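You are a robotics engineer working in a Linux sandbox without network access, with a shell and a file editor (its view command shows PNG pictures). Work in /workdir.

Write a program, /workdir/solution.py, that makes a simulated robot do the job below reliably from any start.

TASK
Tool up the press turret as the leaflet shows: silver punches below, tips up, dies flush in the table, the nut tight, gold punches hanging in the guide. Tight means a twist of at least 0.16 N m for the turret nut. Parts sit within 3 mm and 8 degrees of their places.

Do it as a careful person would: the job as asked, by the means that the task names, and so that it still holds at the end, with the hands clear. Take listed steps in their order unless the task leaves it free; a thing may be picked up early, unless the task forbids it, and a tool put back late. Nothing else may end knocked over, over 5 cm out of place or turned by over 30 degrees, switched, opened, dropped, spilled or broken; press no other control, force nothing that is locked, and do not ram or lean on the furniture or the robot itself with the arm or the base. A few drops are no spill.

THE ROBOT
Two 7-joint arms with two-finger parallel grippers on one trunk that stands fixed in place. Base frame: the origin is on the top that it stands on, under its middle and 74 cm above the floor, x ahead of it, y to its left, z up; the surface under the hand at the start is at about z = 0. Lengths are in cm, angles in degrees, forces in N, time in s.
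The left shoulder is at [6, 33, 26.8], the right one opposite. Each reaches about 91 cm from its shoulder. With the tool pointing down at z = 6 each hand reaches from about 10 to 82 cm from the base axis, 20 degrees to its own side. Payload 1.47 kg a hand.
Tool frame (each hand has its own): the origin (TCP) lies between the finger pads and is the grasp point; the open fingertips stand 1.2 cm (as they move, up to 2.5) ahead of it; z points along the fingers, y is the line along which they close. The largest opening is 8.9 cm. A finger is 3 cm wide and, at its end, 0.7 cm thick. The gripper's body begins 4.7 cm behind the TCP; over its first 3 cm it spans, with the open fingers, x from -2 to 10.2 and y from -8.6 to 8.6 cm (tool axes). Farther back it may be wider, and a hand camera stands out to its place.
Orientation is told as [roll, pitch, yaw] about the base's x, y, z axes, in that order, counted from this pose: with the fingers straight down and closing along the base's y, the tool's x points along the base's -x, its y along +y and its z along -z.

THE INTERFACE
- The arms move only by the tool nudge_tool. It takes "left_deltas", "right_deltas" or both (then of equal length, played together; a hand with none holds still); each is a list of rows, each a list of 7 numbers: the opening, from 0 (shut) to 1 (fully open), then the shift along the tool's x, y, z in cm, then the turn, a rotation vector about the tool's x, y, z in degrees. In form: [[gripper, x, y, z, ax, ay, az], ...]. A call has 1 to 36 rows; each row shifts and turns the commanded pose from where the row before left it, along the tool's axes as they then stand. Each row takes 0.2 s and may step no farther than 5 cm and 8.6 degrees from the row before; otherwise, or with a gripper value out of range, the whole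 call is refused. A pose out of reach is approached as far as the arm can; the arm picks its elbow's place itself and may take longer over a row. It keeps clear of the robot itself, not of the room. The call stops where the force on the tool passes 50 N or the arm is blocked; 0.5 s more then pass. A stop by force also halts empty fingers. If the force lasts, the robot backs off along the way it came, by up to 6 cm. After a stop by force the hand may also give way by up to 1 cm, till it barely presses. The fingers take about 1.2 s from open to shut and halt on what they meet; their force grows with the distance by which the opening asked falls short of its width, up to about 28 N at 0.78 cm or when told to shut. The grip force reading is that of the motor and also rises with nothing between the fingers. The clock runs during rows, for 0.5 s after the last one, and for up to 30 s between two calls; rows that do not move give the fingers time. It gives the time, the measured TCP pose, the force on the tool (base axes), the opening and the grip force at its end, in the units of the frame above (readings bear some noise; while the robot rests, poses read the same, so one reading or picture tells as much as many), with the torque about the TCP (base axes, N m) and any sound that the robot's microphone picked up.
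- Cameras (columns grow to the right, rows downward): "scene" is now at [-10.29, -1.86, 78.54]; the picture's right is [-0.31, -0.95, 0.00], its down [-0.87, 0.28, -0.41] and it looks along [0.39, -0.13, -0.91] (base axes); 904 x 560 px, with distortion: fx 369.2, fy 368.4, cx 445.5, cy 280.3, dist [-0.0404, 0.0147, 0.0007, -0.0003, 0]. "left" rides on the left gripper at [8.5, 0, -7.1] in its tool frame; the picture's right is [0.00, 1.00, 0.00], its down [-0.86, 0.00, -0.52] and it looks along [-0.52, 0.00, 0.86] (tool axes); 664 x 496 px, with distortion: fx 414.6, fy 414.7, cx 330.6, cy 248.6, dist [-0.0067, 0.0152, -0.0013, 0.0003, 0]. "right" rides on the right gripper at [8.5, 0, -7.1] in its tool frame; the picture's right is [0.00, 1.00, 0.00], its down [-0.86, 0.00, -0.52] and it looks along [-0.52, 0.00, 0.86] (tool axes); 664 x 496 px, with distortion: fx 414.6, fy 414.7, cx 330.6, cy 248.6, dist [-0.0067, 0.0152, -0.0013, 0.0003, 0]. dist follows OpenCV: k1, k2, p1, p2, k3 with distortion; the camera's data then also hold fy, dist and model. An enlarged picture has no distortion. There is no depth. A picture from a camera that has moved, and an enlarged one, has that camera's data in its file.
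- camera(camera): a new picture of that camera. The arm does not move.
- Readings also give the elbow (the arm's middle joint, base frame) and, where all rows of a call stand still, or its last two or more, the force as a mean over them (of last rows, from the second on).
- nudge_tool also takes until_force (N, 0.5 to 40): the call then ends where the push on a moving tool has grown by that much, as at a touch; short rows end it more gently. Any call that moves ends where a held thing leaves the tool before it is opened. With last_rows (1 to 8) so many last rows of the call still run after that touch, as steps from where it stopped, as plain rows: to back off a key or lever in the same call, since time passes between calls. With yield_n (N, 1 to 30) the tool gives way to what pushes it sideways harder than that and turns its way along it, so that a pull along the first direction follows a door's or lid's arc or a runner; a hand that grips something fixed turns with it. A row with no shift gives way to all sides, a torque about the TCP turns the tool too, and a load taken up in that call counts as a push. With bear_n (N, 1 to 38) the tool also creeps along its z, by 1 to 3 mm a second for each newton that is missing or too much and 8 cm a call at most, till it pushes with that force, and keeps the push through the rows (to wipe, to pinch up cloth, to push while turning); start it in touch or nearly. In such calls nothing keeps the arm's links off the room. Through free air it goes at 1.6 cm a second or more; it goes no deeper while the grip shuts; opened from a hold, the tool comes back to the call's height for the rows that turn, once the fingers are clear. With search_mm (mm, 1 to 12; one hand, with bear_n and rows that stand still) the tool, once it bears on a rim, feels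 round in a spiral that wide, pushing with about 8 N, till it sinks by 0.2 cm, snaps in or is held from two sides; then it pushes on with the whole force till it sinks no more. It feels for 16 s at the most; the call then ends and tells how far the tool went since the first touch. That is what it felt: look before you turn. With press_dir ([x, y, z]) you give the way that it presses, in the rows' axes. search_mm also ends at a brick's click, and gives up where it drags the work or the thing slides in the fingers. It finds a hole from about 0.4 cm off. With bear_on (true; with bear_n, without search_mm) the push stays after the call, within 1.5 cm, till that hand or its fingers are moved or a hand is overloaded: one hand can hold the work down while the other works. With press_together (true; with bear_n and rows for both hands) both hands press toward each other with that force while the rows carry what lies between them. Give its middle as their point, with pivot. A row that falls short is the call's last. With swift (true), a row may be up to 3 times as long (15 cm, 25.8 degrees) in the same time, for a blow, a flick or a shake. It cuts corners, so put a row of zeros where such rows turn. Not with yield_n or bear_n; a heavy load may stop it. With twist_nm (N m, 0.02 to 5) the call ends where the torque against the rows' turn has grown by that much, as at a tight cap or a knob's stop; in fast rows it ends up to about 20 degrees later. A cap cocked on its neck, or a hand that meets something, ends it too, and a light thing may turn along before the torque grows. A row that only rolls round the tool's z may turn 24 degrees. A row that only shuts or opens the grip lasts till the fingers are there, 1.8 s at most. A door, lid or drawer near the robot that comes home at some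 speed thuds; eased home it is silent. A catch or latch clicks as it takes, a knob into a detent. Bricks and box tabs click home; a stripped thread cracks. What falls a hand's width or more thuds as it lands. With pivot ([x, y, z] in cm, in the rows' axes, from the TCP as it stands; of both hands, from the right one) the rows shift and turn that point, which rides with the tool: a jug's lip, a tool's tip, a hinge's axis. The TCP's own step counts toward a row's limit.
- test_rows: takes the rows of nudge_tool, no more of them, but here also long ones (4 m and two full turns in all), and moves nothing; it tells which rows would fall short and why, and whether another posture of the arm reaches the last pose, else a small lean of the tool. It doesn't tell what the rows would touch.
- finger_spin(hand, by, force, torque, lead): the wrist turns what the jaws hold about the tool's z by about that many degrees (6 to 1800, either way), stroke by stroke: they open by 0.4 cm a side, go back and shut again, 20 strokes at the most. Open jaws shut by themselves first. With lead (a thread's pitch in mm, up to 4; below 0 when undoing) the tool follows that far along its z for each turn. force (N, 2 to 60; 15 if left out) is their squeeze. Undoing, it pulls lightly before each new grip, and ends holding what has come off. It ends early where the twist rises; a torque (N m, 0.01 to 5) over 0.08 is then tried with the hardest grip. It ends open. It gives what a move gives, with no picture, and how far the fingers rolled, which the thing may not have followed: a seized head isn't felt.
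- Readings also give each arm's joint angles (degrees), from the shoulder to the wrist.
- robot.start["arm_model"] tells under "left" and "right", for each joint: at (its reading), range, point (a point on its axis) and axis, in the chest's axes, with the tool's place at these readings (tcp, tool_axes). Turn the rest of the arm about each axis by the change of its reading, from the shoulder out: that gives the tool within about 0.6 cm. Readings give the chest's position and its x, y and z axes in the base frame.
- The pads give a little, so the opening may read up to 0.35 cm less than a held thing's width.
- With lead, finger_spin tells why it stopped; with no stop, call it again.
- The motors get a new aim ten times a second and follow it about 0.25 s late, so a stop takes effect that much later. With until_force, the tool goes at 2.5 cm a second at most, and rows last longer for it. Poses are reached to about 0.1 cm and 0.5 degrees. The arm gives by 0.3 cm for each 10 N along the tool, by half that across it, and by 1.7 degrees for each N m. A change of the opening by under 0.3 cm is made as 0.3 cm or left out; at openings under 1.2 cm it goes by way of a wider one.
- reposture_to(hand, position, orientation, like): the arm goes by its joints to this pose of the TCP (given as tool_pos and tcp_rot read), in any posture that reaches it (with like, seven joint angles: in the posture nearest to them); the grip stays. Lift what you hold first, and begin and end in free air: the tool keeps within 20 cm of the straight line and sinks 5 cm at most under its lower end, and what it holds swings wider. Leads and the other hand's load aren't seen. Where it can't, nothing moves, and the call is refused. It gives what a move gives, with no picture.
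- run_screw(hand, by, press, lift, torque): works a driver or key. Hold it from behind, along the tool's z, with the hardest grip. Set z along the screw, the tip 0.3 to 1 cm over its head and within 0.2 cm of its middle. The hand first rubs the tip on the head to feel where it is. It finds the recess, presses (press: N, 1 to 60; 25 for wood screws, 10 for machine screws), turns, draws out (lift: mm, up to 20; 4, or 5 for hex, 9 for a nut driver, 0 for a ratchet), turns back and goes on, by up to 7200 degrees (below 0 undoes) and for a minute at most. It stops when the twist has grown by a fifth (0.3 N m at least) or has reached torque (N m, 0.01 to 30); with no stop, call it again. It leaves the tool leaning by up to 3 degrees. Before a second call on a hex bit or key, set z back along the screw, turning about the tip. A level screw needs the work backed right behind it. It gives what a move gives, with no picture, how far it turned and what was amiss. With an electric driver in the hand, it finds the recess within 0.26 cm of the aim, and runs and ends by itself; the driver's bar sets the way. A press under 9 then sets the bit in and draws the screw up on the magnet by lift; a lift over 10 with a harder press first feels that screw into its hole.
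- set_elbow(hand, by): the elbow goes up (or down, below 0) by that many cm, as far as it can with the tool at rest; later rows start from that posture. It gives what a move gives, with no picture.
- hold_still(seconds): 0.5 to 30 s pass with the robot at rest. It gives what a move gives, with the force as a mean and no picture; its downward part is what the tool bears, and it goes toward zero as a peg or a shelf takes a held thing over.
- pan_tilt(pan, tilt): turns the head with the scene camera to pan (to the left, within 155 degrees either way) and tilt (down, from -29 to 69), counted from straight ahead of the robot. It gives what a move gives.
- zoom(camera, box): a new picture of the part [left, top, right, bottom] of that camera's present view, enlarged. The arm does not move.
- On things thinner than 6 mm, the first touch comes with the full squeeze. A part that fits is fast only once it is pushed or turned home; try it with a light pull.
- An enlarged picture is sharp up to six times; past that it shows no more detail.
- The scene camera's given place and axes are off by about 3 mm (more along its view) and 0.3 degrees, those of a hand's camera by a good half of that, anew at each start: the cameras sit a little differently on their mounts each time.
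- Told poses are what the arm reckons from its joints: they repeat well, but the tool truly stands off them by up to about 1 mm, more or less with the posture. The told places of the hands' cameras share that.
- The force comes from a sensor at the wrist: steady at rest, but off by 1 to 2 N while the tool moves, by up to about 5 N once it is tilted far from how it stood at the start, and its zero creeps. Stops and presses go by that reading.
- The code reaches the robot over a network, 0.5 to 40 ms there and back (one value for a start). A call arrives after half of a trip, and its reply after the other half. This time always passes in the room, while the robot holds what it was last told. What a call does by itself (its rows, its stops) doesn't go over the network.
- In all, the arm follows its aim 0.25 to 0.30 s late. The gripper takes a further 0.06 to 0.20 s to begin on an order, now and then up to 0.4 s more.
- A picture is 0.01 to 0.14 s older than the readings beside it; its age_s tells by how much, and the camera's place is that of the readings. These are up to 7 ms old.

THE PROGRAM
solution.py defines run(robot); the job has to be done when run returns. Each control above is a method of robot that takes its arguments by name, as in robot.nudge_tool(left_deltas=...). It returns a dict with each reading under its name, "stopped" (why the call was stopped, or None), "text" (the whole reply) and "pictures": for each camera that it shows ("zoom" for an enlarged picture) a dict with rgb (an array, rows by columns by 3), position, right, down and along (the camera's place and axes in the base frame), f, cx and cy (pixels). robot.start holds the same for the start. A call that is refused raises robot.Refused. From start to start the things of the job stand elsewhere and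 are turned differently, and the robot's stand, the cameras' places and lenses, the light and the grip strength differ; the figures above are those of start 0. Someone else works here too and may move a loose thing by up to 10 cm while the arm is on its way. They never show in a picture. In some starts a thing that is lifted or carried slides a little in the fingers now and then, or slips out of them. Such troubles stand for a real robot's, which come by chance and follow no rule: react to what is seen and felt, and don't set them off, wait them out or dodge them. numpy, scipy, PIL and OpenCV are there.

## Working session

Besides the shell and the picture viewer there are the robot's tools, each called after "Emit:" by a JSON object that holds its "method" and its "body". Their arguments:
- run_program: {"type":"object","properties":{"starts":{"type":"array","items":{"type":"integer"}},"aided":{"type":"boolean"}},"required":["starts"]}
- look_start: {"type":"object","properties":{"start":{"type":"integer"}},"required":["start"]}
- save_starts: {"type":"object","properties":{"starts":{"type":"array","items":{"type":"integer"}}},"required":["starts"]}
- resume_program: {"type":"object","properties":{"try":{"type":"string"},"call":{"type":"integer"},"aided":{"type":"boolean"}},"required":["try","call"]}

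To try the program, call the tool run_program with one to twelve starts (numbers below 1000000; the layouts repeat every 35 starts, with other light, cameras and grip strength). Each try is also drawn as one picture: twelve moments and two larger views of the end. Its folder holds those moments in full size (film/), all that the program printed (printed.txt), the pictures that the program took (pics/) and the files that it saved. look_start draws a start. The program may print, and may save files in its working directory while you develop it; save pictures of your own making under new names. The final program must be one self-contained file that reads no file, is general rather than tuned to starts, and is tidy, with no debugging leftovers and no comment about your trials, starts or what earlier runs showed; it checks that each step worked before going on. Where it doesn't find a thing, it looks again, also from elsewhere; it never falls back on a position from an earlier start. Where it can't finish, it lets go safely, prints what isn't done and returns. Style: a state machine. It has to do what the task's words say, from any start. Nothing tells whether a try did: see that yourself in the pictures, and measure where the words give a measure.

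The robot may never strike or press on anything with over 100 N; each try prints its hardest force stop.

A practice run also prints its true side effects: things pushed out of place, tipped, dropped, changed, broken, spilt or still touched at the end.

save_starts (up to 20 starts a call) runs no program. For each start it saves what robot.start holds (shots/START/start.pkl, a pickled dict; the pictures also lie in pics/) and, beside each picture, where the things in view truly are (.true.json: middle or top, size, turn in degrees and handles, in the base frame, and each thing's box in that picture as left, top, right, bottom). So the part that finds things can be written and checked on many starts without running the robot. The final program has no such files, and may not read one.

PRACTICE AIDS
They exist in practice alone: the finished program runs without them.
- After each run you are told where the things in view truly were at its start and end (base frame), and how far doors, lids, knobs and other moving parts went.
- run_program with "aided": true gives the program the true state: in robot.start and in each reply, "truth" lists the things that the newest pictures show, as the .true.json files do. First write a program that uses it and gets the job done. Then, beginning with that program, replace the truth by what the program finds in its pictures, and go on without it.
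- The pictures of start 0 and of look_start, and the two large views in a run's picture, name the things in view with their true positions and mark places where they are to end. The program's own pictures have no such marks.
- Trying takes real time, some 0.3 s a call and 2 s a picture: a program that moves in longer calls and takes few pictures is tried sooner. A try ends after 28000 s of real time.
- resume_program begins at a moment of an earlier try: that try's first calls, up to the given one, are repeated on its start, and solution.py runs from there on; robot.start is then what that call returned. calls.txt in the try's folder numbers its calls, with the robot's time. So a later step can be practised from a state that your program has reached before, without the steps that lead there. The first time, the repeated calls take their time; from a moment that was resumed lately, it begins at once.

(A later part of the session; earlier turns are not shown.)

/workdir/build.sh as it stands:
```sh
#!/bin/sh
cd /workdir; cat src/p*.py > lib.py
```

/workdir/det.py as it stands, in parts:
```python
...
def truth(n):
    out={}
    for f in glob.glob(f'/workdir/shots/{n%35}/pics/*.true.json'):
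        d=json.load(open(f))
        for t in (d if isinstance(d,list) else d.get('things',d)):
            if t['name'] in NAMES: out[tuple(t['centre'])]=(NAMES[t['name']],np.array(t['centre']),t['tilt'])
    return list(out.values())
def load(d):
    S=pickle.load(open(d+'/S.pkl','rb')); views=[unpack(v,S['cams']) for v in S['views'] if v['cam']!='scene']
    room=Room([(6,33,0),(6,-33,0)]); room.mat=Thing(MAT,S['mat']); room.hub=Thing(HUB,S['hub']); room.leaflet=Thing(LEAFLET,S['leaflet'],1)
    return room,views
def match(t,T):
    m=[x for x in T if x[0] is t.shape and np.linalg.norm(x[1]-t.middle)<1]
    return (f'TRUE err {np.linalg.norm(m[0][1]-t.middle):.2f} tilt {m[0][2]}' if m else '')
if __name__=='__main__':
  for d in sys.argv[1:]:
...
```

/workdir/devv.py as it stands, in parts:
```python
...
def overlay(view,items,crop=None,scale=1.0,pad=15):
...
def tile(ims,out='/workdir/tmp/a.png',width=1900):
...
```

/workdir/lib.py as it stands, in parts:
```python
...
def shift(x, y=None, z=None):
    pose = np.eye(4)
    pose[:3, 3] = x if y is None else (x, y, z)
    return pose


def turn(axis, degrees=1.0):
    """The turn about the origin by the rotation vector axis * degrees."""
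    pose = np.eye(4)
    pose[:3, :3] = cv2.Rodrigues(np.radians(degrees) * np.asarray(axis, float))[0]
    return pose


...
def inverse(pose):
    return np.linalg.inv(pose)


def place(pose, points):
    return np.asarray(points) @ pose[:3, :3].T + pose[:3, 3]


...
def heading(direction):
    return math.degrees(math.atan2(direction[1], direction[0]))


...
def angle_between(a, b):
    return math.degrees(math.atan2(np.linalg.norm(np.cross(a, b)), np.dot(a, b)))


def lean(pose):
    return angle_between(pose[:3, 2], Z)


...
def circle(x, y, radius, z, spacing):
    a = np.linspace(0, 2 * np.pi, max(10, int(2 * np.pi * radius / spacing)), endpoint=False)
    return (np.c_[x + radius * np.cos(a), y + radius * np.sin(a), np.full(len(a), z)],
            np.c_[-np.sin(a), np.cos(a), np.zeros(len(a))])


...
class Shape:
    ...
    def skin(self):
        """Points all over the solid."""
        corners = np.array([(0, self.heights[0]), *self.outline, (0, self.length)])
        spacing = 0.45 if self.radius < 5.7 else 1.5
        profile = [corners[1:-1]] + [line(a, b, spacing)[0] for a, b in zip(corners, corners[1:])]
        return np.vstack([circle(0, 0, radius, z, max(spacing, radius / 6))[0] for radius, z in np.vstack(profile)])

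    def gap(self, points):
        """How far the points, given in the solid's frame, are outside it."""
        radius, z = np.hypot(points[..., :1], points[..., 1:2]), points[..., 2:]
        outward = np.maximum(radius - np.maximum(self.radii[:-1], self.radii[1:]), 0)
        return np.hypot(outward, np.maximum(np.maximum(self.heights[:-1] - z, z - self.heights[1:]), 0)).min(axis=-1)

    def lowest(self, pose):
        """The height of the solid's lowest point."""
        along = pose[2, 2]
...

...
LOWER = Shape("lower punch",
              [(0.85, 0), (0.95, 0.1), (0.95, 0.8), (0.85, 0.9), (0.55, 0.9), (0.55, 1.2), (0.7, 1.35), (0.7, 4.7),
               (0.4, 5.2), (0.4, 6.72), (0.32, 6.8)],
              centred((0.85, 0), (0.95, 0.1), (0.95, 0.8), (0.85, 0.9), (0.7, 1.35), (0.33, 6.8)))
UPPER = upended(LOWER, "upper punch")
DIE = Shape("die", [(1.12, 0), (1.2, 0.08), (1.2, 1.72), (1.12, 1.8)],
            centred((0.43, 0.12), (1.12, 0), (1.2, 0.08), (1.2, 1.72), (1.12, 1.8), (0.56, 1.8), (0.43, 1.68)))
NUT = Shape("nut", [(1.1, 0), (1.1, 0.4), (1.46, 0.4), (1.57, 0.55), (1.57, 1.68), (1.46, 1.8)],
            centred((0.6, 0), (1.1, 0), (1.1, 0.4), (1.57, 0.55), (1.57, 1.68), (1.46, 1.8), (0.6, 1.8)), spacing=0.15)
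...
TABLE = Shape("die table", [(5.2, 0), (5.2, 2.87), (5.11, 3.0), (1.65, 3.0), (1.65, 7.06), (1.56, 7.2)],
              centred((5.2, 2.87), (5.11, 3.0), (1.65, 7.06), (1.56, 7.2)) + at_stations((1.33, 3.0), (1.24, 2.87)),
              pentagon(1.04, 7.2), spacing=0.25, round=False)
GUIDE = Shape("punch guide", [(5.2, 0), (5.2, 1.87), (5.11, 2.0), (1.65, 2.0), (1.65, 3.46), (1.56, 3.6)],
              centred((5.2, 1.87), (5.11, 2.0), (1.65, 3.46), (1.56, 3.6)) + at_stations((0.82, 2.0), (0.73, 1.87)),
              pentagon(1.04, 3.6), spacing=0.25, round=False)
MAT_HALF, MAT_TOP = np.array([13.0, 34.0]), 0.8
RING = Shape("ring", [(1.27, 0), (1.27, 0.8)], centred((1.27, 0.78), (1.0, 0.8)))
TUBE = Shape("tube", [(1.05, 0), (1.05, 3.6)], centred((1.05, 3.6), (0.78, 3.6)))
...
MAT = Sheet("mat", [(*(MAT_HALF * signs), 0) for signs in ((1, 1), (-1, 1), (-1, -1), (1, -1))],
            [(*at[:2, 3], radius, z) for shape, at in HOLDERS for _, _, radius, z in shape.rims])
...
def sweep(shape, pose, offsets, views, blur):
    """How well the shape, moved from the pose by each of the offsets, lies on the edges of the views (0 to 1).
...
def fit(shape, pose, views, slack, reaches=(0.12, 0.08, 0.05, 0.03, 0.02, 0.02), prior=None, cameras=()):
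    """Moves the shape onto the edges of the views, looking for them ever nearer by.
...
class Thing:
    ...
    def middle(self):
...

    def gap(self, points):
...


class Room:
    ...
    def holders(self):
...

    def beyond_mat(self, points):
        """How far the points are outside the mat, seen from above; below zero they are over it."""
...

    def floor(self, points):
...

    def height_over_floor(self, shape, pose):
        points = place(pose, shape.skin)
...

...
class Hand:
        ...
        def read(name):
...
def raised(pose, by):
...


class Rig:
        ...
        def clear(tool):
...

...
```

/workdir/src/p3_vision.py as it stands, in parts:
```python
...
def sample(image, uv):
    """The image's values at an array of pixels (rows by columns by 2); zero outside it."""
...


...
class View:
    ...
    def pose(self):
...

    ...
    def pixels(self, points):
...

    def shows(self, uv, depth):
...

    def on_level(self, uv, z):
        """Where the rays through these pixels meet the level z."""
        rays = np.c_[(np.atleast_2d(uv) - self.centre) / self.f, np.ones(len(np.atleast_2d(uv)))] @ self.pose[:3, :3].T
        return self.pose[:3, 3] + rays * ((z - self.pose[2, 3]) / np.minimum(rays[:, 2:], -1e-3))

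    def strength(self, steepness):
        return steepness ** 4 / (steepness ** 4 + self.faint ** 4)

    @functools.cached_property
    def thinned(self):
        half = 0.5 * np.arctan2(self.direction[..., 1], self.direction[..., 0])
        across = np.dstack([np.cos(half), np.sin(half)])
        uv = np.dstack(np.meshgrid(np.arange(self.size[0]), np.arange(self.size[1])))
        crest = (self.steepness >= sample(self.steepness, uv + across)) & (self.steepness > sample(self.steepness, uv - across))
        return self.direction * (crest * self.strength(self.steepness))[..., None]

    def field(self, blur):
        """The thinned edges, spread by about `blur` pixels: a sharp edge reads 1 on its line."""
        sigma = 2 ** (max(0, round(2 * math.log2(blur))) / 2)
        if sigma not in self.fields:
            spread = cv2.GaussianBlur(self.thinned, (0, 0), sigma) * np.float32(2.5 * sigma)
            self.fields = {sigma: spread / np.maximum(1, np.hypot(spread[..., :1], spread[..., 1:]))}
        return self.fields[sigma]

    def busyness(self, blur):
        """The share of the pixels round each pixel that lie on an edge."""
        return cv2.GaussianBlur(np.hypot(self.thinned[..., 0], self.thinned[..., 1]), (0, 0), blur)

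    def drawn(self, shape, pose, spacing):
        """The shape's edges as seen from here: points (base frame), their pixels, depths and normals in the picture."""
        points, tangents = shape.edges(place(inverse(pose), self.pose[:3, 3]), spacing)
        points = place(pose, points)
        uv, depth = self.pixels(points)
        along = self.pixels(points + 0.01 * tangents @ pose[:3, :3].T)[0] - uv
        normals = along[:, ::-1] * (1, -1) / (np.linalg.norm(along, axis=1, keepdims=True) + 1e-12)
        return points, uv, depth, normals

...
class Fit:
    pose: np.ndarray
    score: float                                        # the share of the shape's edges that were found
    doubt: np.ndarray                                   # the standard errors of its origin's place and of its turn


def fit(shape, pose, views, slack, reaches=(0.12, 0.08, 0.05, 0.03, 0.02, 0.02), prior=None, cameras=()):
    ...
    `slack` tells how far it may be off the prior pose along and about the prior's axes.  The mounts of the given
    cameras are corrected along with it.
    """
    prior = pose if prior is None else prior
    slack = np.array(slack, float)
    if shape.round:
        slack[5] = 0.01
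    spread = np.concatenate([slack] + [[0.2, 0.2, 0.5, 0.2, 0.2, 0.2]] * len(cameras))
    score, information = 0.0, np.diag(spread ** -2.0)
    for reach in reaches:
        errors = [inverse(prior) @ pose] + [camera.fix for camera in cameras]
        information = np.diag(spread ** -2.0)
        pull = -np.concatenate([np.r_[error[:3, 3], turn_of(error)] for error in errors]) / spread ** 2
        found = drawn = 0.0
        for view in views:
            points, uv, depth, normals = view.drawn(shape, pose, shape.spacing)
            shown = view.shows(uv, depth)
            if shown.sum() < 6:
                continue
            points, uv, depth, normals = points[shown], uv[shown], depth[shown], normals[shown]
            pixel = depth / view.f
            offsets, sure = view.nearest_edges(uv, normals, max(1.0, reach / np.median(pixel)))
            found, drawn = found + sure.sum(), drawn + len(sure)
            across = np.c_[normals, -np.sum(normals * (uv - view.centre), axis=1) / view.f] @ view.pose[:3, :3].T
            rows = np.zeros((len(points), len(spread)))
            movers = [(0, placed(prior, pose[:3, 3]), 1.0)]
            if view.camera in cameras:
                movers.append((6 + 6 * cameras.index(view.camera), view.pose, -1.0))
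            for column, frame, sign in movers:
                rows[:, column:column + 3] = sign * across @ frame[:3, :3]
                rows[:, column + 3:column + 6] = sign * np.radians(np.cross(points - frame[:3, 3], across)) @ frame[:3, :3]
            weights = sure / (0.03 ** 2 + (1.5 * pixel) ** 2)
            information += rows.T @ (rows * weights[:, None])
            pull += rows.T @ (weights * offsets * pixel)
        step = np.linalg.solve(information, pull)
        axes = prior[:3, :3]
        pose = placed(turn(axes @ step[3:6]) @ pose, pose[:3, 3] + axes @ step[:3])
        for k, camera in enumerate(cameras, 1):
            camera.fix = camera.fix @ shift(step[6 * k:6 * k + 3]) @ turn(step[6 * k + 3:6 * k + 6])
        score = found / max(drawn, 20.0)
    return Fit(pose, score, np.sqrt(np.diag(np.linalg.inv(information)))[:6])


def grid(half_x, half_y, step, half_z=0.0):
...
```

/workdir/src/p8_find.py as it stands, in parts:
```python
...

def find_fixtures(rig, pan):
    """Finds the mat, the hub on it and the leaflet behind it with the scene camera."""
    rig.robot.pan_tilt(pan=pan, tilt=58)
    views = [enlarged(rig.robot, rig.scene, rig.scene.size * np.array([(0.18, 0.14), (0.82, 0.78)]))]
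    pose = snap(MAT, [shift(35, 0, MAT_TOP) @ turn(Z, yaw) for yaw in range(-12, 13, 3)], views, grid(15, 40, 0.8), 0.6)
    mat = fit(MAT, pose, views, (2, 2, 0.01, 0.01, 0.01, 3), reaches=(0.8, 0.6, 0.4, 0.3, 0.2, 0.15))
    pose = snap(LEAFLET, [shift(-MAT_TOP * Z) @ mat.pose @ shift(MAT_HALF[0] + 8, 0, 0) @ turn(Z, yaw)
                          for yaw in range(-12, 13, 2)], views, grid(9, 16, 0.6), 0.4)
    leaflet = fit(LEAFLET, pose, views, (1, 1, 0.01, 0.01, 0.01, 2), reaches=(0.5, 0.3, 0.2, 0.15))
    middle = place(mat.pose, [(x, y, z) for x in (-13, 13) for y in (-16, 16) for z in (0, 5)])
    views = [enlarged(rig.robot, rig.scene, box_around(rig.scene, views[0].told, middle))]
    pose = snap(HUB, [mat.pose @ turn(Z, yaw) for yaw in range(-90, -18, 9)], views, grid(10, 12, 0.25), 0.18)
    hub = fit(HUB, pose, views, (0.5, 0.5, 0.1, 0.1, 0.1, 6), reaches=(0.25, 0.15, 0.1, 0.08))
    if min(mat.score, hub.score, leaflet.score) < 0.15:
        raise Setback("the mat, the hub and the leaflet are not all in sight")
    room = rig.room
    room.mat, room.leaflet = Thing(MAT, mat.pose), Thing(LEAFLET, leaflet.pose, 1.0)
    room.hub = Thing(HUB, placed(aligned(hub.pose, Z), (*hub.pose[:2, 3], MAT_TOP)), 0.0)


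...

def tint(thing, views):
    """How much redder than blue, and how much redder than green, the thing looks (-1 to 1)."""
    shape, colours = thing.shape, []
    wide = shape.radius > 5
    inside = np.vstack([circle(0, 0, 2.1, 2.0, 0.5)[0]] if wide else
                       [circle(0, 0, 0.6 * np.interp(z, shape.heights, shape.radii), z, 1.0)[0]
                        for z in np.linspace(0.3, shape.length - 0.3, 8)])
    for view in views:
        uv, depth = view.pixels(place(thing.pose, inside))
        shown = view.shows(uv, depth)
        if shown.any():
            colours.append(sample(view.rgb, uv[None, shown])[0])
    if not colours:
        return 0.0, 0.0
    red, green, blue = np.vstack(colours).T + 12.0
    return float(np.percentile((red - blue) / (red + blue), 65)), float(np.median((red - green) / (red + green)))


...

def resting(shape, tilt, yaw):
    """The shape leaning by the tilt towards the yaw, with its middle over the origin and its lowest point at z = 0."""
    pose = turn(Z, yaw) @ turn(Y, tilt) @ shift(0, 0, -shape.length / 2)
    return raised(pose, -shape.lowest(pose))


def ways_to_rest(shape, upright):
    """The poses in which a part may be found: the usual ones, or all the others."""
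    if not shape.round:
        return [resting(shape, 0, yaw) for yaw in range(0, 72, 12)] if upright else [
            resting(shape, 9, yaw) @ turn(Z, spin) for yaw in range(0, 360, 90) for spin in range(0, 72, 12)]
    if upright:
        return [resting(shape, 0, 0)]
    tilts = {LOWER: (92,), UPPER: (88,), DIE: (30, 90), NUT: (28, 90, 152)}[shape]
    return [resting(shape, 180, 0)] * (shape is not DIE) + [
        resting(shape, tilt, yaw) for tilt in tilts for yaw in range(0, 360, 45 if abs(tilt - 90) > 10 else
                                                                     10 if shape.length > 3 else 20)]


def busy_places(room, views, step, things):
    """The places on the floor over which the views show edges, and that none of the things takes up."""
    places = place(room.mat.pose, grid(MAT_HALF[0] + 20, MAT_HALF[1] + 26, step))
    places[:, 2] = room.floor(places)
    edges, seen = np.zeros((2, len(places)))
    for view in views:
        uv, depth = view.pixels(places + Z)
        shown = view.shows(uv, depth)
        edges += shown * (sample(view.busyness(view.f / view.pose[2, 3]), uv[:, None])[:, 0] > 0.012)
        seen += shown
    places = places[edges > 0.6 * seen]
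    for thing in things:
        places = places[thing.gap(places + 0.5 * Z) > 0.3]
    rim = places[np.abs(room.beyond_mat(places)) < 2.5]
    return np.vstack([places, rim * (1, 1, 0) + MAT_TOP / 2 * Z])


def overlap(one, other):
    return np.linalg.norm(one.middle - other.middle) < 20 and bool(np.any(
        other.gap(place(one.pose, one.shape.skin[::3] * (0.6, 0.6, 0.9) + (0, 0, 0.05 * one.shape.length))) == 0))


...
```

View /workdir/tmp/a.png

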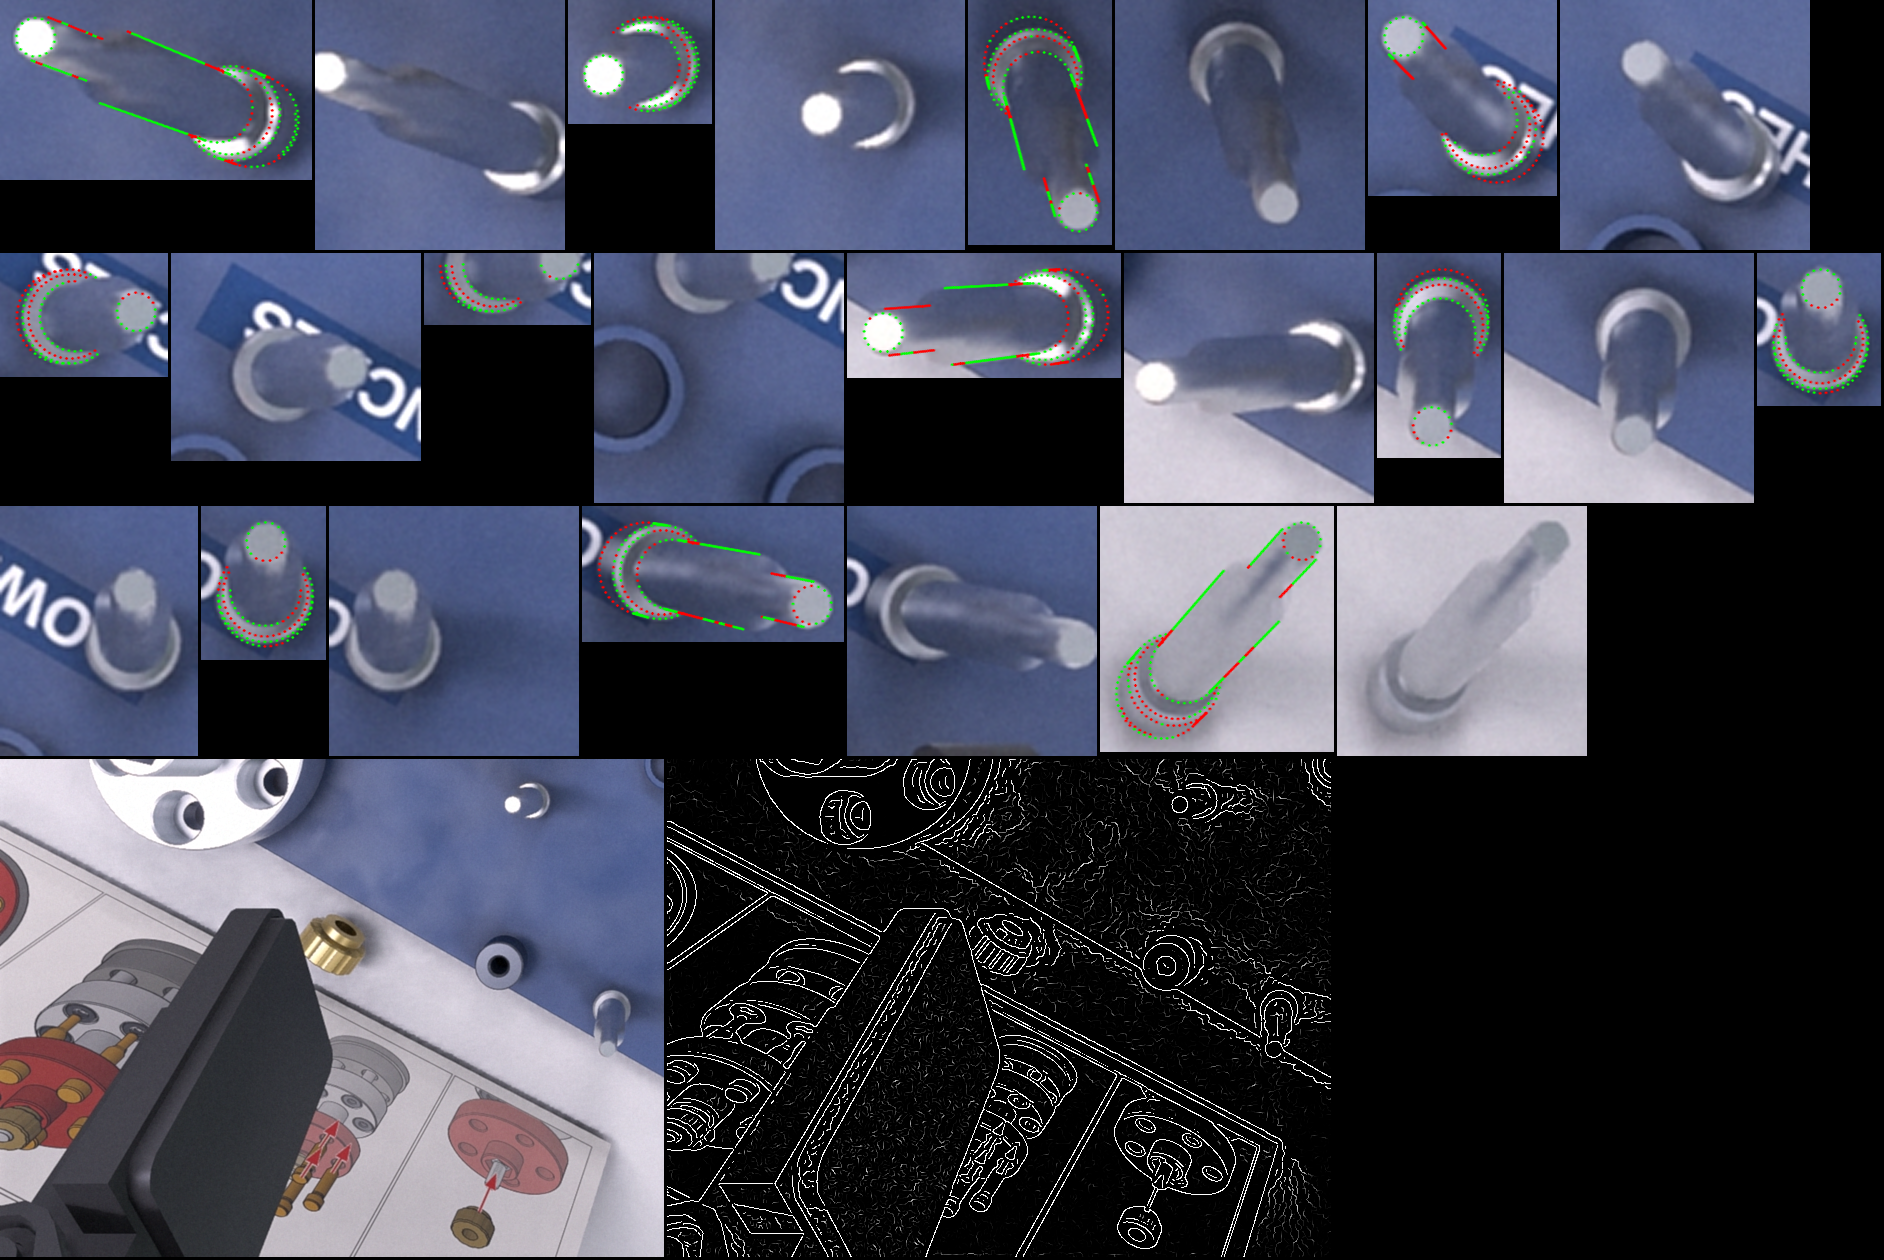

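```bash
cd /workdir; python3 - <<'E'
s=open('/workdir/src/p3_vision.py').read()
a=s.index("    def busyness("); b=s.index("    def drawn(")
s=s[:a]+'''    @functools.cached_property
    def looks(self):
        """For each pixel of a picture of the floor: how rich in plain edges its surroundings are, and how warm in colour."""
        scale = self.f / self.pose[2, 3]
        plain = np.hypot(self.thinned[..., 0], self.thinned[..., 1]) * np.clip(self.steepness / self.faint / 2 - 1, 0, 1)
        red, _, blue = cv2.split(cv2.GaussianBlur(self.rgb.astype(np.float32) + 12, (0, 0), 0.15 * scale))
        warm = cv2.dilate((red - blue) / (red + blue), np.ones((int(scale),) * 2))
        return np.dstack([cv2.GaussianBlur(plain, (0, 0), scale) * scale, warm]).astype(np.float32)

'''+s[b:]
s=s.replace('''    doubt: np.ndarray                                   # the standard errors of its origin's place and of its turn
''','''    core: float                                         # the same for the edges near its axis: a tip's or a bore's
''')
s=s.replace('''    score, information = 0.0, np.diag(spread ** -2.0)
''','')
s=s.replace('''        found = drawn = 0.0
''','''        found, drawn = np.zeros((2, 2))
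''')
s=s.replace('''            found, drawn = found + sure.sum(), drawn + len(sure)
''','''            core = np.linalg.norm(place(inverse(pose), points)[:, :2], axis=1) < 0.62
            found += sure.sum(), sure[core].sum()
            drawn += len(sure), core.sum()
''')
s=s.replace('''        score = found / max(drawn, 20.0)
    return Fit(pose, score, np.sqrt(np.diag(np.linalg.inv(information)))[:6])''','''    return Fit(pose, *(found / np.maximum(drawn, (20, 10))))''')
open('/workdir/src/p3_vision.py','w').write(s)
E
./build.sh; cat > t12.py <<'E'
from det import *
def L(views,pts):
    tot=np.zeros((len(pts),2)); n=np.zeros(len(pts))
    for v in views:
        uv,d=v.pixels(pts); s=v.shows(uv,d); tot+=s[:,None]*sample(v.looks,uv[:,None])[:,0]; n+=s
    return tot/np.maximum(n,1)[:,None],n
for d in sorted(glob.glob('runs/01[45]_*')):
    room,views=load(d); T=truth(int(d.split('start')[1]))
    pl=place(room.mat.pose,grid(33,60,1)); a,n=L(views,pl+Z); a=a[n>0]
    b,n=L(views,np.array([t[1] for t in T]))
    print(d,'busy pct',np.percentile(a[:,0],[50,70,80,90]),'warm',np.percentile(a[:,1],[50,80,90,97]))
    for sh in (LOWER,UPPER,DIE,NUT,TABLE,GUIDE):
        m=[t[0] is sh for t in T]
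        if any(m): print('   ',sh.name,'busy min %.2f'%b[m,0].min(),'warm %.2f %.2f'%(b[m,1].min(),b[m,1].max()),end=';')
    print()
E
python3 t12.py
```

```text
runs/014_start25 busy pct [0.19 0.72 1.07 1.47] warm [-0.03 -0.01  0.    0.28]
    lower punch busy min 1.41 warm -0.12 -0.10;    upper punch busy min 1.22 warm 0.43 0.49;    die busy min 1.50 warm -0.08 -0.07;    nut busy min 1.39 warm 0.37 0.37;    die table busy min 1.37 warm -0.04 -0.04;    punch guide busy min 1.94 warm 0.29 0.29;
runs/014_start5 busy pct [0.17 0.7  1.03 1.44] warm [0.01 0.01 0.02 0.27]
    lower punch busy min 1.34 warm -0.07 -0.02;    upper punch busy min 0.96 warm 0.41 0.47;    die busy min 1.52 warm -0.05 -0.01;    die table busy min 1.21 warm 0.00 0.00;    punch guide busy min 1.83 warm 0.58 0.58;
runs/015_start0 busy pct [0.17 0.66 0.99 1.38] warm [-0.02 -0.01  0.    0.28]
    lower punch busy min 0.94 warm -0.13 -0.03;    upper punch busy min 0.97 warm 0.38 0.43;    die busy min 1.47 warm -0.09 -0.04;    nut busy min 2.87 warm 0.26 0.26;    die table busy min 1.22 warm -0.01 -0.01;    punch guide busy min 1.96 warm 0.37 0.37;
runs/015_start13 busy pct [0.21 0.71 1.06 1.49] warm [-0.06 -0.06 -0.05  0.26]
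    lower punch busy min 1.14 warm -0.17 -0.12;    upper punch busy min 0.84 warm 0.24 0.44;    die busy min 1.65 warm -0.11 -0.09;    nut busy min 1.42 warm 0.26 0.26;    die table busy min 1.47 warm -0.04 -0.04;    punch guide busy min 1.87 warm 0.34 0.34;
runs/015_start17 busy pct [0.16 0.68 1.01 1.39] warm [-0.06 -0.05 -0.04  0.24]
    lower punch busy min 1.43 warm -0.14 -0.10;    upper punch busy min 0.95 warm 0.35 0.37;    die busy min 1.54 warm -0.14 -0.07;    nut busy min 1.50 warm 0.20 0.20;    die table busy min 1.19 warm -0.04 -0.04;    punch guide busy min 1.73 warm 0.44 0.44;
runs/015_start22 busy pct [0.16 0.7  1.04 1.41] warm [-0.04 -0.03 -0.02  0.22]
    lower punch busy min 1.16 warm -0.13 -0.09;    upper punch busy min 0.94 warm 0.36 0.43;    die busy min 1.53 warm -0.12 -0.05;    die table busy min 1.32 warm -0.05 -0.05;    punch guide busy min 1.91 warm 0.52 0.52;
runs/015_start28 busy pct [0.18 0.61 0.95 1.34] warm [-0.03 -0.02 -0.01  0.26]
    lower punch busy min 0.91 warm -0.11 -0.01;    upper punch busy min 0.85 warm 0.38 0.49;    die busy min 1.40 warm -0.10 -0.06;    nut busy min 1.36 warm 0.27 0.27;    die table busy min 0.94 warm -0.04 -0.04;    punch guide busy min 1.80 warm 0.51 0.51;
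runs/015_start4 busy pct [0.17 0.7  1.04 1.4 ] warm [-0.06 -0.06 -0.05  0.22]
    lower punch busy min 1.32 warm -0.17 -0.08;    upper punch busy min 1.17 warm 0.34 0.41;    die busy min 1.48 warm -0.14 -0.10;    nut busy min 1.38 warm 0.25 0.25;    die table busy min 1.28 warm -0.07 -0.07;    punch guide busy min 1.87 warm 0.36 0.36;
```

```bash
cd /workdir; python3 - <<'E'
s=open('/workdir/src/p8_find.py').read()
a=s.index("def tint(")
s=s[:a]+'''def resting(shape, tilt, yaw):
    """The shape leaning by the tilt towards the yaw, with its middle over the origin and its lowest point at z = 0."""
    pose = turn(Z, yaw) @ turn(Y, tilt) @ shift(0, 0, -shape.length / 2)
    return raised(pose, -shape.lowest(pose))


def ways_to_rest(shape, upright):
    """The poses in which a part may be found: upright, or else in any other way."""
    if not shape.round:
        return [resting(shape, 0, yaw) for yaw in range(0, 72, 12)] if upright else [
            resting(shape, 9, yaw) @ turn(Z, spin) for yaw in range(0, 360, 90) for spin in range(0, 72, 12)]
    if upright:
        return [resting(shape, 0, 0)]
    leanings = {LOWER: {92: 10, 180: 360}, UPPER: {88: 10, 180: 360}, DIE: {28: 45, 90: 20},
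                NUT: {25: 45, 90: 20, 155: 45, 180: 360}}[shape]
    return [resting(shape, tilt, yaw) for tilt, step in leanings.items() for yaw in range(0, 360, step)]


def looks_at(views, points):
    """The mean over the views of how rich in edges and how warm in colour it is round the points."""
    total, count = np.zeros((len(points), 2)), np.zeros((len(points), 1))
    for view in views:
        uv, depth = view.pixels(points)
        shown = view.shows(uv, depth)[:, None]
        total, count = total + shown * sample(view.looks, uv[:, None])[:, 0], count + shown
    return (total / np.maximum(count, 1)).T


def likely_places(room, views, shape, height, step):
    """The free places on the floor over which, at this height, the views show something of the part's colour."""
    places = place(room.mat.pose, grid(*(MAT_HALF + (20, 26)), step))
    places[:, 2] = room.floor(places)
    busy, warm = looks_at(views, places + height * Z)
    places = places[(busy > 0.5) & ((warm > 0.1) | (shape not in WARM_PARTS))]
    behind = place(inverse(room.leaflet.pose), places)
    places = places[(behind[:, 0] < 0) | (np.abs(behind[:, 1]) > 21)]
    for thing in (room.hub, *room.loose, *room.holders(), *room.robot_parts):
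        places = places[thing.gap(places + 0.4 * Z) > min(0.7 * shape.radius, 0.7 * height) * (shape is not UPPER)]
    edge = places[np.abs(room.beyond_mat(places)) < 2.5] * (1, 1, 0) + MAT_TOP / 2 * Z
    held = [holder.pose[:3, 3] for holder in room.holders() if (holder.shape, shape) in ((RING, LOWER), (TUBE, UPPER))]
    return np.vstack([places, edge, *held])


def has_its_colour(thing, views):
    shape, colours = thing.shape, [np.zeros((0, 3))]
    inside = np.vstack([circle(0, 0, 0.6 * np.interp(z, shape.heights, shape.radii), z, 1.0)[0]
                        for z in np.linspace(0.3, shape.length - 0.3, 8)]) if shape.round else circle(0, 0, 2.1, 2.0, 0.5)[0]
    for view in views:
        uv, depth = view.pixels(place(thing.pose, inside))
        colours.append(sample(view.rgb, uv[:, None])[view.shows(uv, depth), 0])
    red, green, blue = np.vstack(colours).T + 12
    return len(red) > 0 and (np.percentile((red - blue) / (red + blue), 65) > 0.11) == (shape in WARM_PARTS) and (
        np.median((red - green) / (red + green)) > 0.17) == (shape is GUIDE)


def likeness(shape, seen):
    """A steel part must show its tip or its bore as well, as the holders have rims like its own."""
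    return math.sqrt(seen.score * min(seen.core, 1.3 * seen.score)) if shape in (LOWER, DIE) else seen.score


def sightings(room, views, shape, count, upright):
    """The likeliest poses of parts of this shape, each with its likeness."""
    step, found = 0.3 if upright and shape.round else 0.45, []
    for height, poses in itertools.groupby(ways_to_rest(shape, upright), lambda pose: round(Thing(shape, pose).middle[2], 1)):
        places, poses = likely_places(room, views, shape, height, step), list(poses)
        if not len(places):
            continue
        scores = np.array([sweep(shape, pose, places, views, 0.55 * step) for pose in poses])
        for _ in range(count + (5 if shape.round else 1)):
            which, where = np.unravel_index(scores.argmax(), scores.shape)
            alike = np.array([angle_between(pose[:3, 2], poses[which][:3, 2]) < 50 for pose in poses])
            scores[alike[:, None] & (np.linalg.norm(places[:, :2] - places[where, :2], axis=1) < 1.5)] = -1
            tilting = 1 if upright and shape.round else 8
            seen = fit(shape, shift(places[where]) @ poses[which], views, (0.3, 0.3, 0.3, tilting, tilting, 6),
                       reaches=(0.3, 0.2, 0.15, 0.1, 0.07, 0.05, 0.05))
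            thing = Thing(shape, seen.pose, 0.2)
            if -0.45 < room.height_over_floor(shape, seen.pose) < 0.9 and has_its_colour(thing, views):
                found.append((likeness(shape, seen), thing))
    return found


def overlap(one, other):
    heart = one.shape.skin[::3] * (0.6, 0.6, 0.9) + 0.05 * one.shape.length * Z
    return bool(np.any(other.gap(place(one.pose, heart)) == 0))


def spot_parts(room, views, wanted):
    """Adds to the room's loose things till they are as many as wanted {shape: count}, or no more are to be seen."""
    def missing(shape):
        return wanted[shape] - sum(thing.shape is shape for thing in room.loose)

    candidates = []
    for upright, enough in ((True, 0.47), (False, 0.3)):
        for shape in wanted:
            if missing(shape) > 0:
                candidates += sightings(room, views, shape, missing(shape), upright)
        for score, thing in sorted(candidates, key=lambda candidate: -candidate[0]):
            if score > enough and missing(thing.shape) > 0 and not any(
                    overlap(thing, other) or overlap(other, thing) for other in (room.hub, *room.loose)):
                room.loose.append(thing)
    return all(missing(shape) <= 0 for shape in wanted)


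'''
s=s.replace("def find_fixtures(","WARM_PARTS = (UPPER, NUT, GUIDE)\n\n\ndef find_fixtures(")
open('/workdir/src/p8_find.py','w').write(s)
s=open('/workdir/det.py').read()
a=s.index("if __name__")
s=s[:a]+'''def draw(room,views,name):
    ims=[overlay(v,[(t.shape,t.pose) for t in room.loose]) for v in views]; tile(ims,out=name,width=2700)
if __name__=='__main__':
  s0=lib.sightings; C=[]
  def sg(*a): r=s0(*a); C.extend((s,t,a[4]) for s,t in r); return r
  lib.sightings=sg
  for d in sys.argv[1:]:
    room,views=load(d); T=truth(int(d.split('start')[1])); C.clear()
    m=fit(MAT,room.mat.pose,views,(1,1,.01,.01,.01,1),reaches=(.8,.5,.3,.2,.1,.05)); room.mat.pose=m.pose
    t=time.time(); ok=spot_parts(room,views,{TABLE:1,GUIDE:1,LOWER:5,UPPER:5,DIE:5,NUT:1}); print(d,ok,'%.1fs'%(time.time()-t),'truth unmatched',[(x[0].name,x[1],x[2]) for x in T if not any(match(t,[x]) for t in room.loose)])
    C.sort(key=lambda c:-c[0]); nrej=0
    for s,t,up in C:
        acc=t in room.loose
        if not acc and any(overlap(t,o) and o.shape is t.shape and (o.shape is DIE or angle_between(o.pose[:3,2],t.pose[:3,2])<15) for o in room.loose): continue
        nrej+=not acc
        if (acc and (s<.5 or not match(t,T) or lean(t.pose)>3)) or (not acc and nrej<=3): print(f'   {"ACC" if acc else "rej"} {s:.2f} {t.shape.name:12s} {t.middle} lean {lean(t.pose):.0f} to {heading(t.pose[:3,2]):.0f} h {room.height_over_floor(t.shape,t.pose):.2f} {match(t,T)}')
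'''
open('/workdir/det.py','w').write(s)
E
./build.sh; (python3 det.py runs/014* runs/015_start0 runs/015_start4 > tmp/o1.txt 2>&1 &) ; python3 det.py runs/015_start1* runs/015_start2* ; sleep 5; cat tmp/o1.txt
```

```text
runs/015_start13 False 31.9s truth unmatched [('die', array([45.4, 35.6,  1.2]), 90), ('lower punch', array([35.6, 33.6,  4.2]), 0), ('upper punch', array([25.3, -3.3,  4.2]), 0), ('lower punch', array([39.1, 25.3,  4.2]), 0), ('die', array([45.4, 43.5,  1.2]), 90), ('upper punch', array([ 24.9, -20.3,   0.8]), 86)]
   ACC 0.56 die          [20.64 38.02  1.86] lean 0 to 76 h 0.15 
   ACC 0.52 lower punch  [57.33 -8.23  1.01] lean 91 to 167 h 0.09 
   ACC 0.51 die          [ 56.07 -27.9    1.38] lean 91 to -121 h 0.18 
   ACC 0.48 die          [ 57.83 -28.91   1.23] lean 88 to -118 h -0.00 
   ACC 0.47 upper punch  [28.82 -8.47  4.47] lean 1 to -110 h 0.26 TRUE err 0.27 tilt 0
   rej 0.42 die          [ 53.76 -26.16   0.89] lean 92 to -124 h -0.34 
   ACC 0.41 lower punch  [56.67 -9.4   1.02] lean 94 to 160 h 0.23 
   rej 0.40 die          [ 49.87 -31.51   1.12] lean 98 to 61 h -0.18 
   ACC 0.40 lower punch  [18.35 25.92  1.71] lean 93 to -89 h 0.11 
   rej 0.38 die          [ 49.82 -31.43   1.28] lean 82 to -119 h -0.02 
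   ACC 0.36 upper punch  [ 24.49 -21.8    0.42] lean 87 to -103 h -0.41 
runs/015_start17 False 32.2s truth unmatched [('lower punch', array([29.7,  9.6,  4.2]), 0), ('lower punch', array([21.5, 18.6,  4.2]), 0)]
   ACC 0.64 punch guide  [ 36.69 -47.87   2.64] lean 8 to -90 h 0.11 TRUE err 0.15 tilt 8
   ACC 0.56 upper punch  [ 25.37 -43.96   4.37] lean 1 to 86 h 0.17 
   ACC 0.48 die          [23.35  6.    1.75] lean 1 to 5 h 0.04 TRUE err 0.13 tilt 0
   ACC 0.46 upper punch  [ 20.77 -21.32   4.37] lean 2 to 65 h 0.16 TRUE err 0.28 tilt 0
   ACC 0.41 lower punch  [ 24.96 -23.42   4.21] lean 2 to -83 h -0.02 TRUE err 0.22 tilt 0
   ACC 0.30 lower punch  [ 18.34 -13.65   2.02] lean 98 to 92 h 0.34 
   rej 0.29 lower punch  [ 52.6  -56.05   3.73] lean 177 to 151 h 0.32 
   rej 0.27 lower punch  [ 55.   -57.57   3.76] lean 178 to 174 h 0.35 
   rej 0.26 lower punch  [ 49.6  -33.69   1.35] lean 84 to 95 h 0.07 
runs/015_start22 False 31.8s truth unmatched [('die', array([45.1, 20.8,  1.2]), 90), ('upper punch', array([ 24.2, -34.1,   4.2]), 0), ('lower punch', array([36.7,  1.1,  4.2]), 0), ('lower punch', array([19.1, 16.4,  4.2]), 0)]
   ACC 0.59 upper punch  [ 23.3  -44.35   4.16] lean 0 to 155 h -0.04 
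   ACC 0.57 nut          [39.59 -9.56  1.79] lean 1 to 156 h 0.07 
   ACC 0.52 die          [51.44  3.15  1.93] lean 94 to -83 h 0.67 
   ACC 0.48 upper punch  [ 23.97 -27.8    4.26] lean 2 to 96 h 0.05 TRUE err 0.14 tilt 0
   ACC 0.45 lower punch  [26.16  1.74  4.39] lean 1 to -32 h 0.18 TRUE err 0.27 tilt 0
   ACC 0.34 lower punch  [ 54.18 -57.02   3.93] lean 165 to 154 h 0.56 
   rej 0.31 lower punch  [ 56.02 -57.7    0.99] lean 92 to -27 h 0.11 
   rej 0.31 lower punch  [50.75  3.    3.45] lean 4 to 38 h -0.01 
   ACC 0.30 lower punch  [ 18.19 -13.4    1.92] lean 97 to 92 h 0.28 
   rej 0.29 lower punch  [ 60.06 -57.37   0.67] lean 97 to -38 h -0.20 
runs/015_start28 False 28.8s truth unmatched [('lower punch', array([33.5, 29.5,  4.2]), 0), ('die', array([45.1, 19.2,  1.2]), 90), ('lower punch', array([36. , 23.9,  4.2]), 0), ('upper punch', array([31.9, -8.8,  4.2]), 0), ('lower punch', array([46.3, 32.5,  1.5]), 79)]
   ACC 0.53 die          [21.83 42.12  1.85] lean 1 to 66 h 0.14 
   ACC 0.53 die          [ 57.16 -28.83   1.31] lean 89 to 59 h 0.10 
   ACC 0.38 lower punch  [ 53.49 -26.82   3.42] lean 178 to -13 h 0.01 
   rej 0.36 die          [ 50.99 -32.23   1.54] lean 81 to -118 h 0.22 
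   rej 0.35 lower punch  [ 56.17 -28.16   0.85] lean 93 to 143 h 0.04 
   rej 0.33 lower punch  [ 53.73 -26.71   3.32] lean 1 to 72 h -0.10 
runs/014_start25 False 32.7s truth unmatched [('lower punch', array([31.9, 32.7,  4.2]), 0), ('lower punch', array([33.2, 36.8,  4.2]), 0), ('upper punch', array([25.1, -5.5,  4.2]), 0)]
   ACC 0.49 die          [42.74 40.27  1.69] lean 1 to 12 h -0.01 TRUE err 0.18 tilt 0
   ACC 0.47 die          [24.81 38.39  1.74] lean 0 to -3 h 0.03 
   rej 0.43 die          [ 57.57 -28.6    1.34] lean 90 to 60 h 0.14 
   ACC 0.42 lower punch  [26.22 33.08  4.33] lean 1 to 14 h 0.12 TRUE err 0.17 tilt 0
   rej 0.39 die          [ 50.02 -31.3    1.27] lean 82 to -120 h -0.03 
   rej 0.37 die          [ 55.48 -29.37   1.06] lean 91 to 59 h -0.14 
   ACC 0.36 lower punch  [ 54.22 -26.44   3.6 ] lean 2 to 69 h 0.18 
   ACC 0.35 lower punch  [18.23 26.01  1.61] lean 93 to -91 h -0.02 
   ACC 0.31 lower punch  [ 55.06 -25.55   3.54] lean 173 to 167 h 0.13 
runs/014_start5 False 33.3s truth unmatched [('lower punch', array([34.7, -9.2,  4.2]), 0), ('die', array([ 45.2, -10.5,   1.2]), 90), ('lower punch', array([35.4, 14.9,  4.2]), 0), ('lower punch', array([23.6, 20.2,  4.2]), 0)]
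   ACC 0.62 upper punch  [ 21.01 -44.96   4.3 ] lean 2 to 155 h 0.10 
   ACC 0.60 die          [43.9  -0.96  1.45] lean 27 to -2 h 0.15 TRUE err 0.16 tilt 26
   ACC 0.57 nut          [42.87  5.45  1.78] lean 1 to -136 h 0.07 
   ACC 0.56 die          [43.88 19.97  1.31] lean 27 to 5 h 0.01 TRUE err 0.07 tilt 26
   ACC 0.50 upper punch  [ 25.96 -35.48   4.4 ] lean 1 to 91 h 0.19 TRUE err 0.21 tilt 0
   ACC 0.42 lower punch  [ 19.8  -26.03   4.45] lean 0 to -53 h 0.24 TRUE err 0.25 tilt 0
   ACC 0.35 die          [ 47.65 -57.34   1.51] lean 94 to -138 h 0.26 
   ACC 0.34 lower punch  [ 59.68 -56.99   1.35] lean 86 to -42 h 0.17 
   rej 0.33 die          [ 46.61 -63.81   1.13] lean 93 to -144 h -0.11 
   ACC 0.33 lower punch  [ 54.54 -57.15   3.96] lean 169 to 155 h 0.56 
   rej 0.32 die          [ 50.29 -59.6    1.62] lean 81 to -117 h 0.30 
   rej 0.30 die          [ 54.12 -57.06   0.98] lean 101 to 50 h -0.35 
runs/015_start0 False 33.6s truth unmatched [('lower punch', array([33.9, -7.7,  4.2]), 0), ('lower punch', array([25.8,  2.7,  4.2]), 0), ('lower punch', array([41. ,  1.1,  4.2]), 0), ('lower punch', array([ 8.3, 21.3,  3.4]), 0), ('nut', array([ 45.1, -12.8,   1.5]), 90)]
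   ACC 0.58 upper punch  [ 22.06 -34.17   4.35] lean 1 to -110 h 0.15 
   ACC 0.58 die          [43.8  14.72  1.44] lean 26 to -2 h 0.14 TRUE err 0.24 tilt 25
   ACC 0.49 upper punch  [ 27.1  -30.2    4.22] lean 0 to -151 h 0.01 TRUE err 0.20 tilt 0
   ACC 0.37 upper punch  [ 23.83 -48.95   1.5 ] lean 82 to -91 h -0.16 
   rej 0.35 die          [ 47.72 -57.69   0.83] lean 94 to -138 h -0.43 
   rej 0.31 die          [ 46.27 -63.64   0.94] lean 94 to -147 h -0.31 
   ACC 0.30 lower punch  [ 18.14 -13.52   1.84] lean 97 to 90 h 0.19 
   rej 0.29 die          [-0.15  6.69  1.3 ] lean 95 to -100 h 0.03 
runs/015_start4 True 26.8s truth unmatched [('lower punch', array([47.5, 17.5,  0.8]), 94), ('lower punch', array([23.4, 10. ,  4.2]), 0), ('lower punch', array([22.3, 18.7,  4.2]), 0)]
   ACC 0.59 upper punch  [ 24.09 -36.1    4.28] lean 0 to -144 h 0.08 
   ACC 0.49 lower punch  [32.21 -2.72  4.36] lean 0 to -103 h 0.16 TRUE err 0.16 tilt 0
   ACC 0.46 upper punch  [ 28.23 -46.78   4.11] lean 2 to 76 h -0.10 
   ACC 0.38 lower punch  [50.13  2.55  3.09] lean 156 to -171 h -0.14 
   ACC 0.34 lower punch  [ 18.41 -13.5    1.99] lean 93 to 89 h 0.39 
   ACC 0.33 lower punch  [ 55.93 -57.55   1.39] lean 86 to -27 h 0.19 
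   rej 0.33 lower punch  [ 53.6  -56.62   3.59] lean 177 to 142 h 0.18 
   rej 0.32 lower punch  [ 54.47 -57.14   3.75] lean 166 to 153 h 0.37 
   rej 0.27 lower punch  [ 18.16 -21.15   1.48] lean 102 to 100 h -0.39 
```

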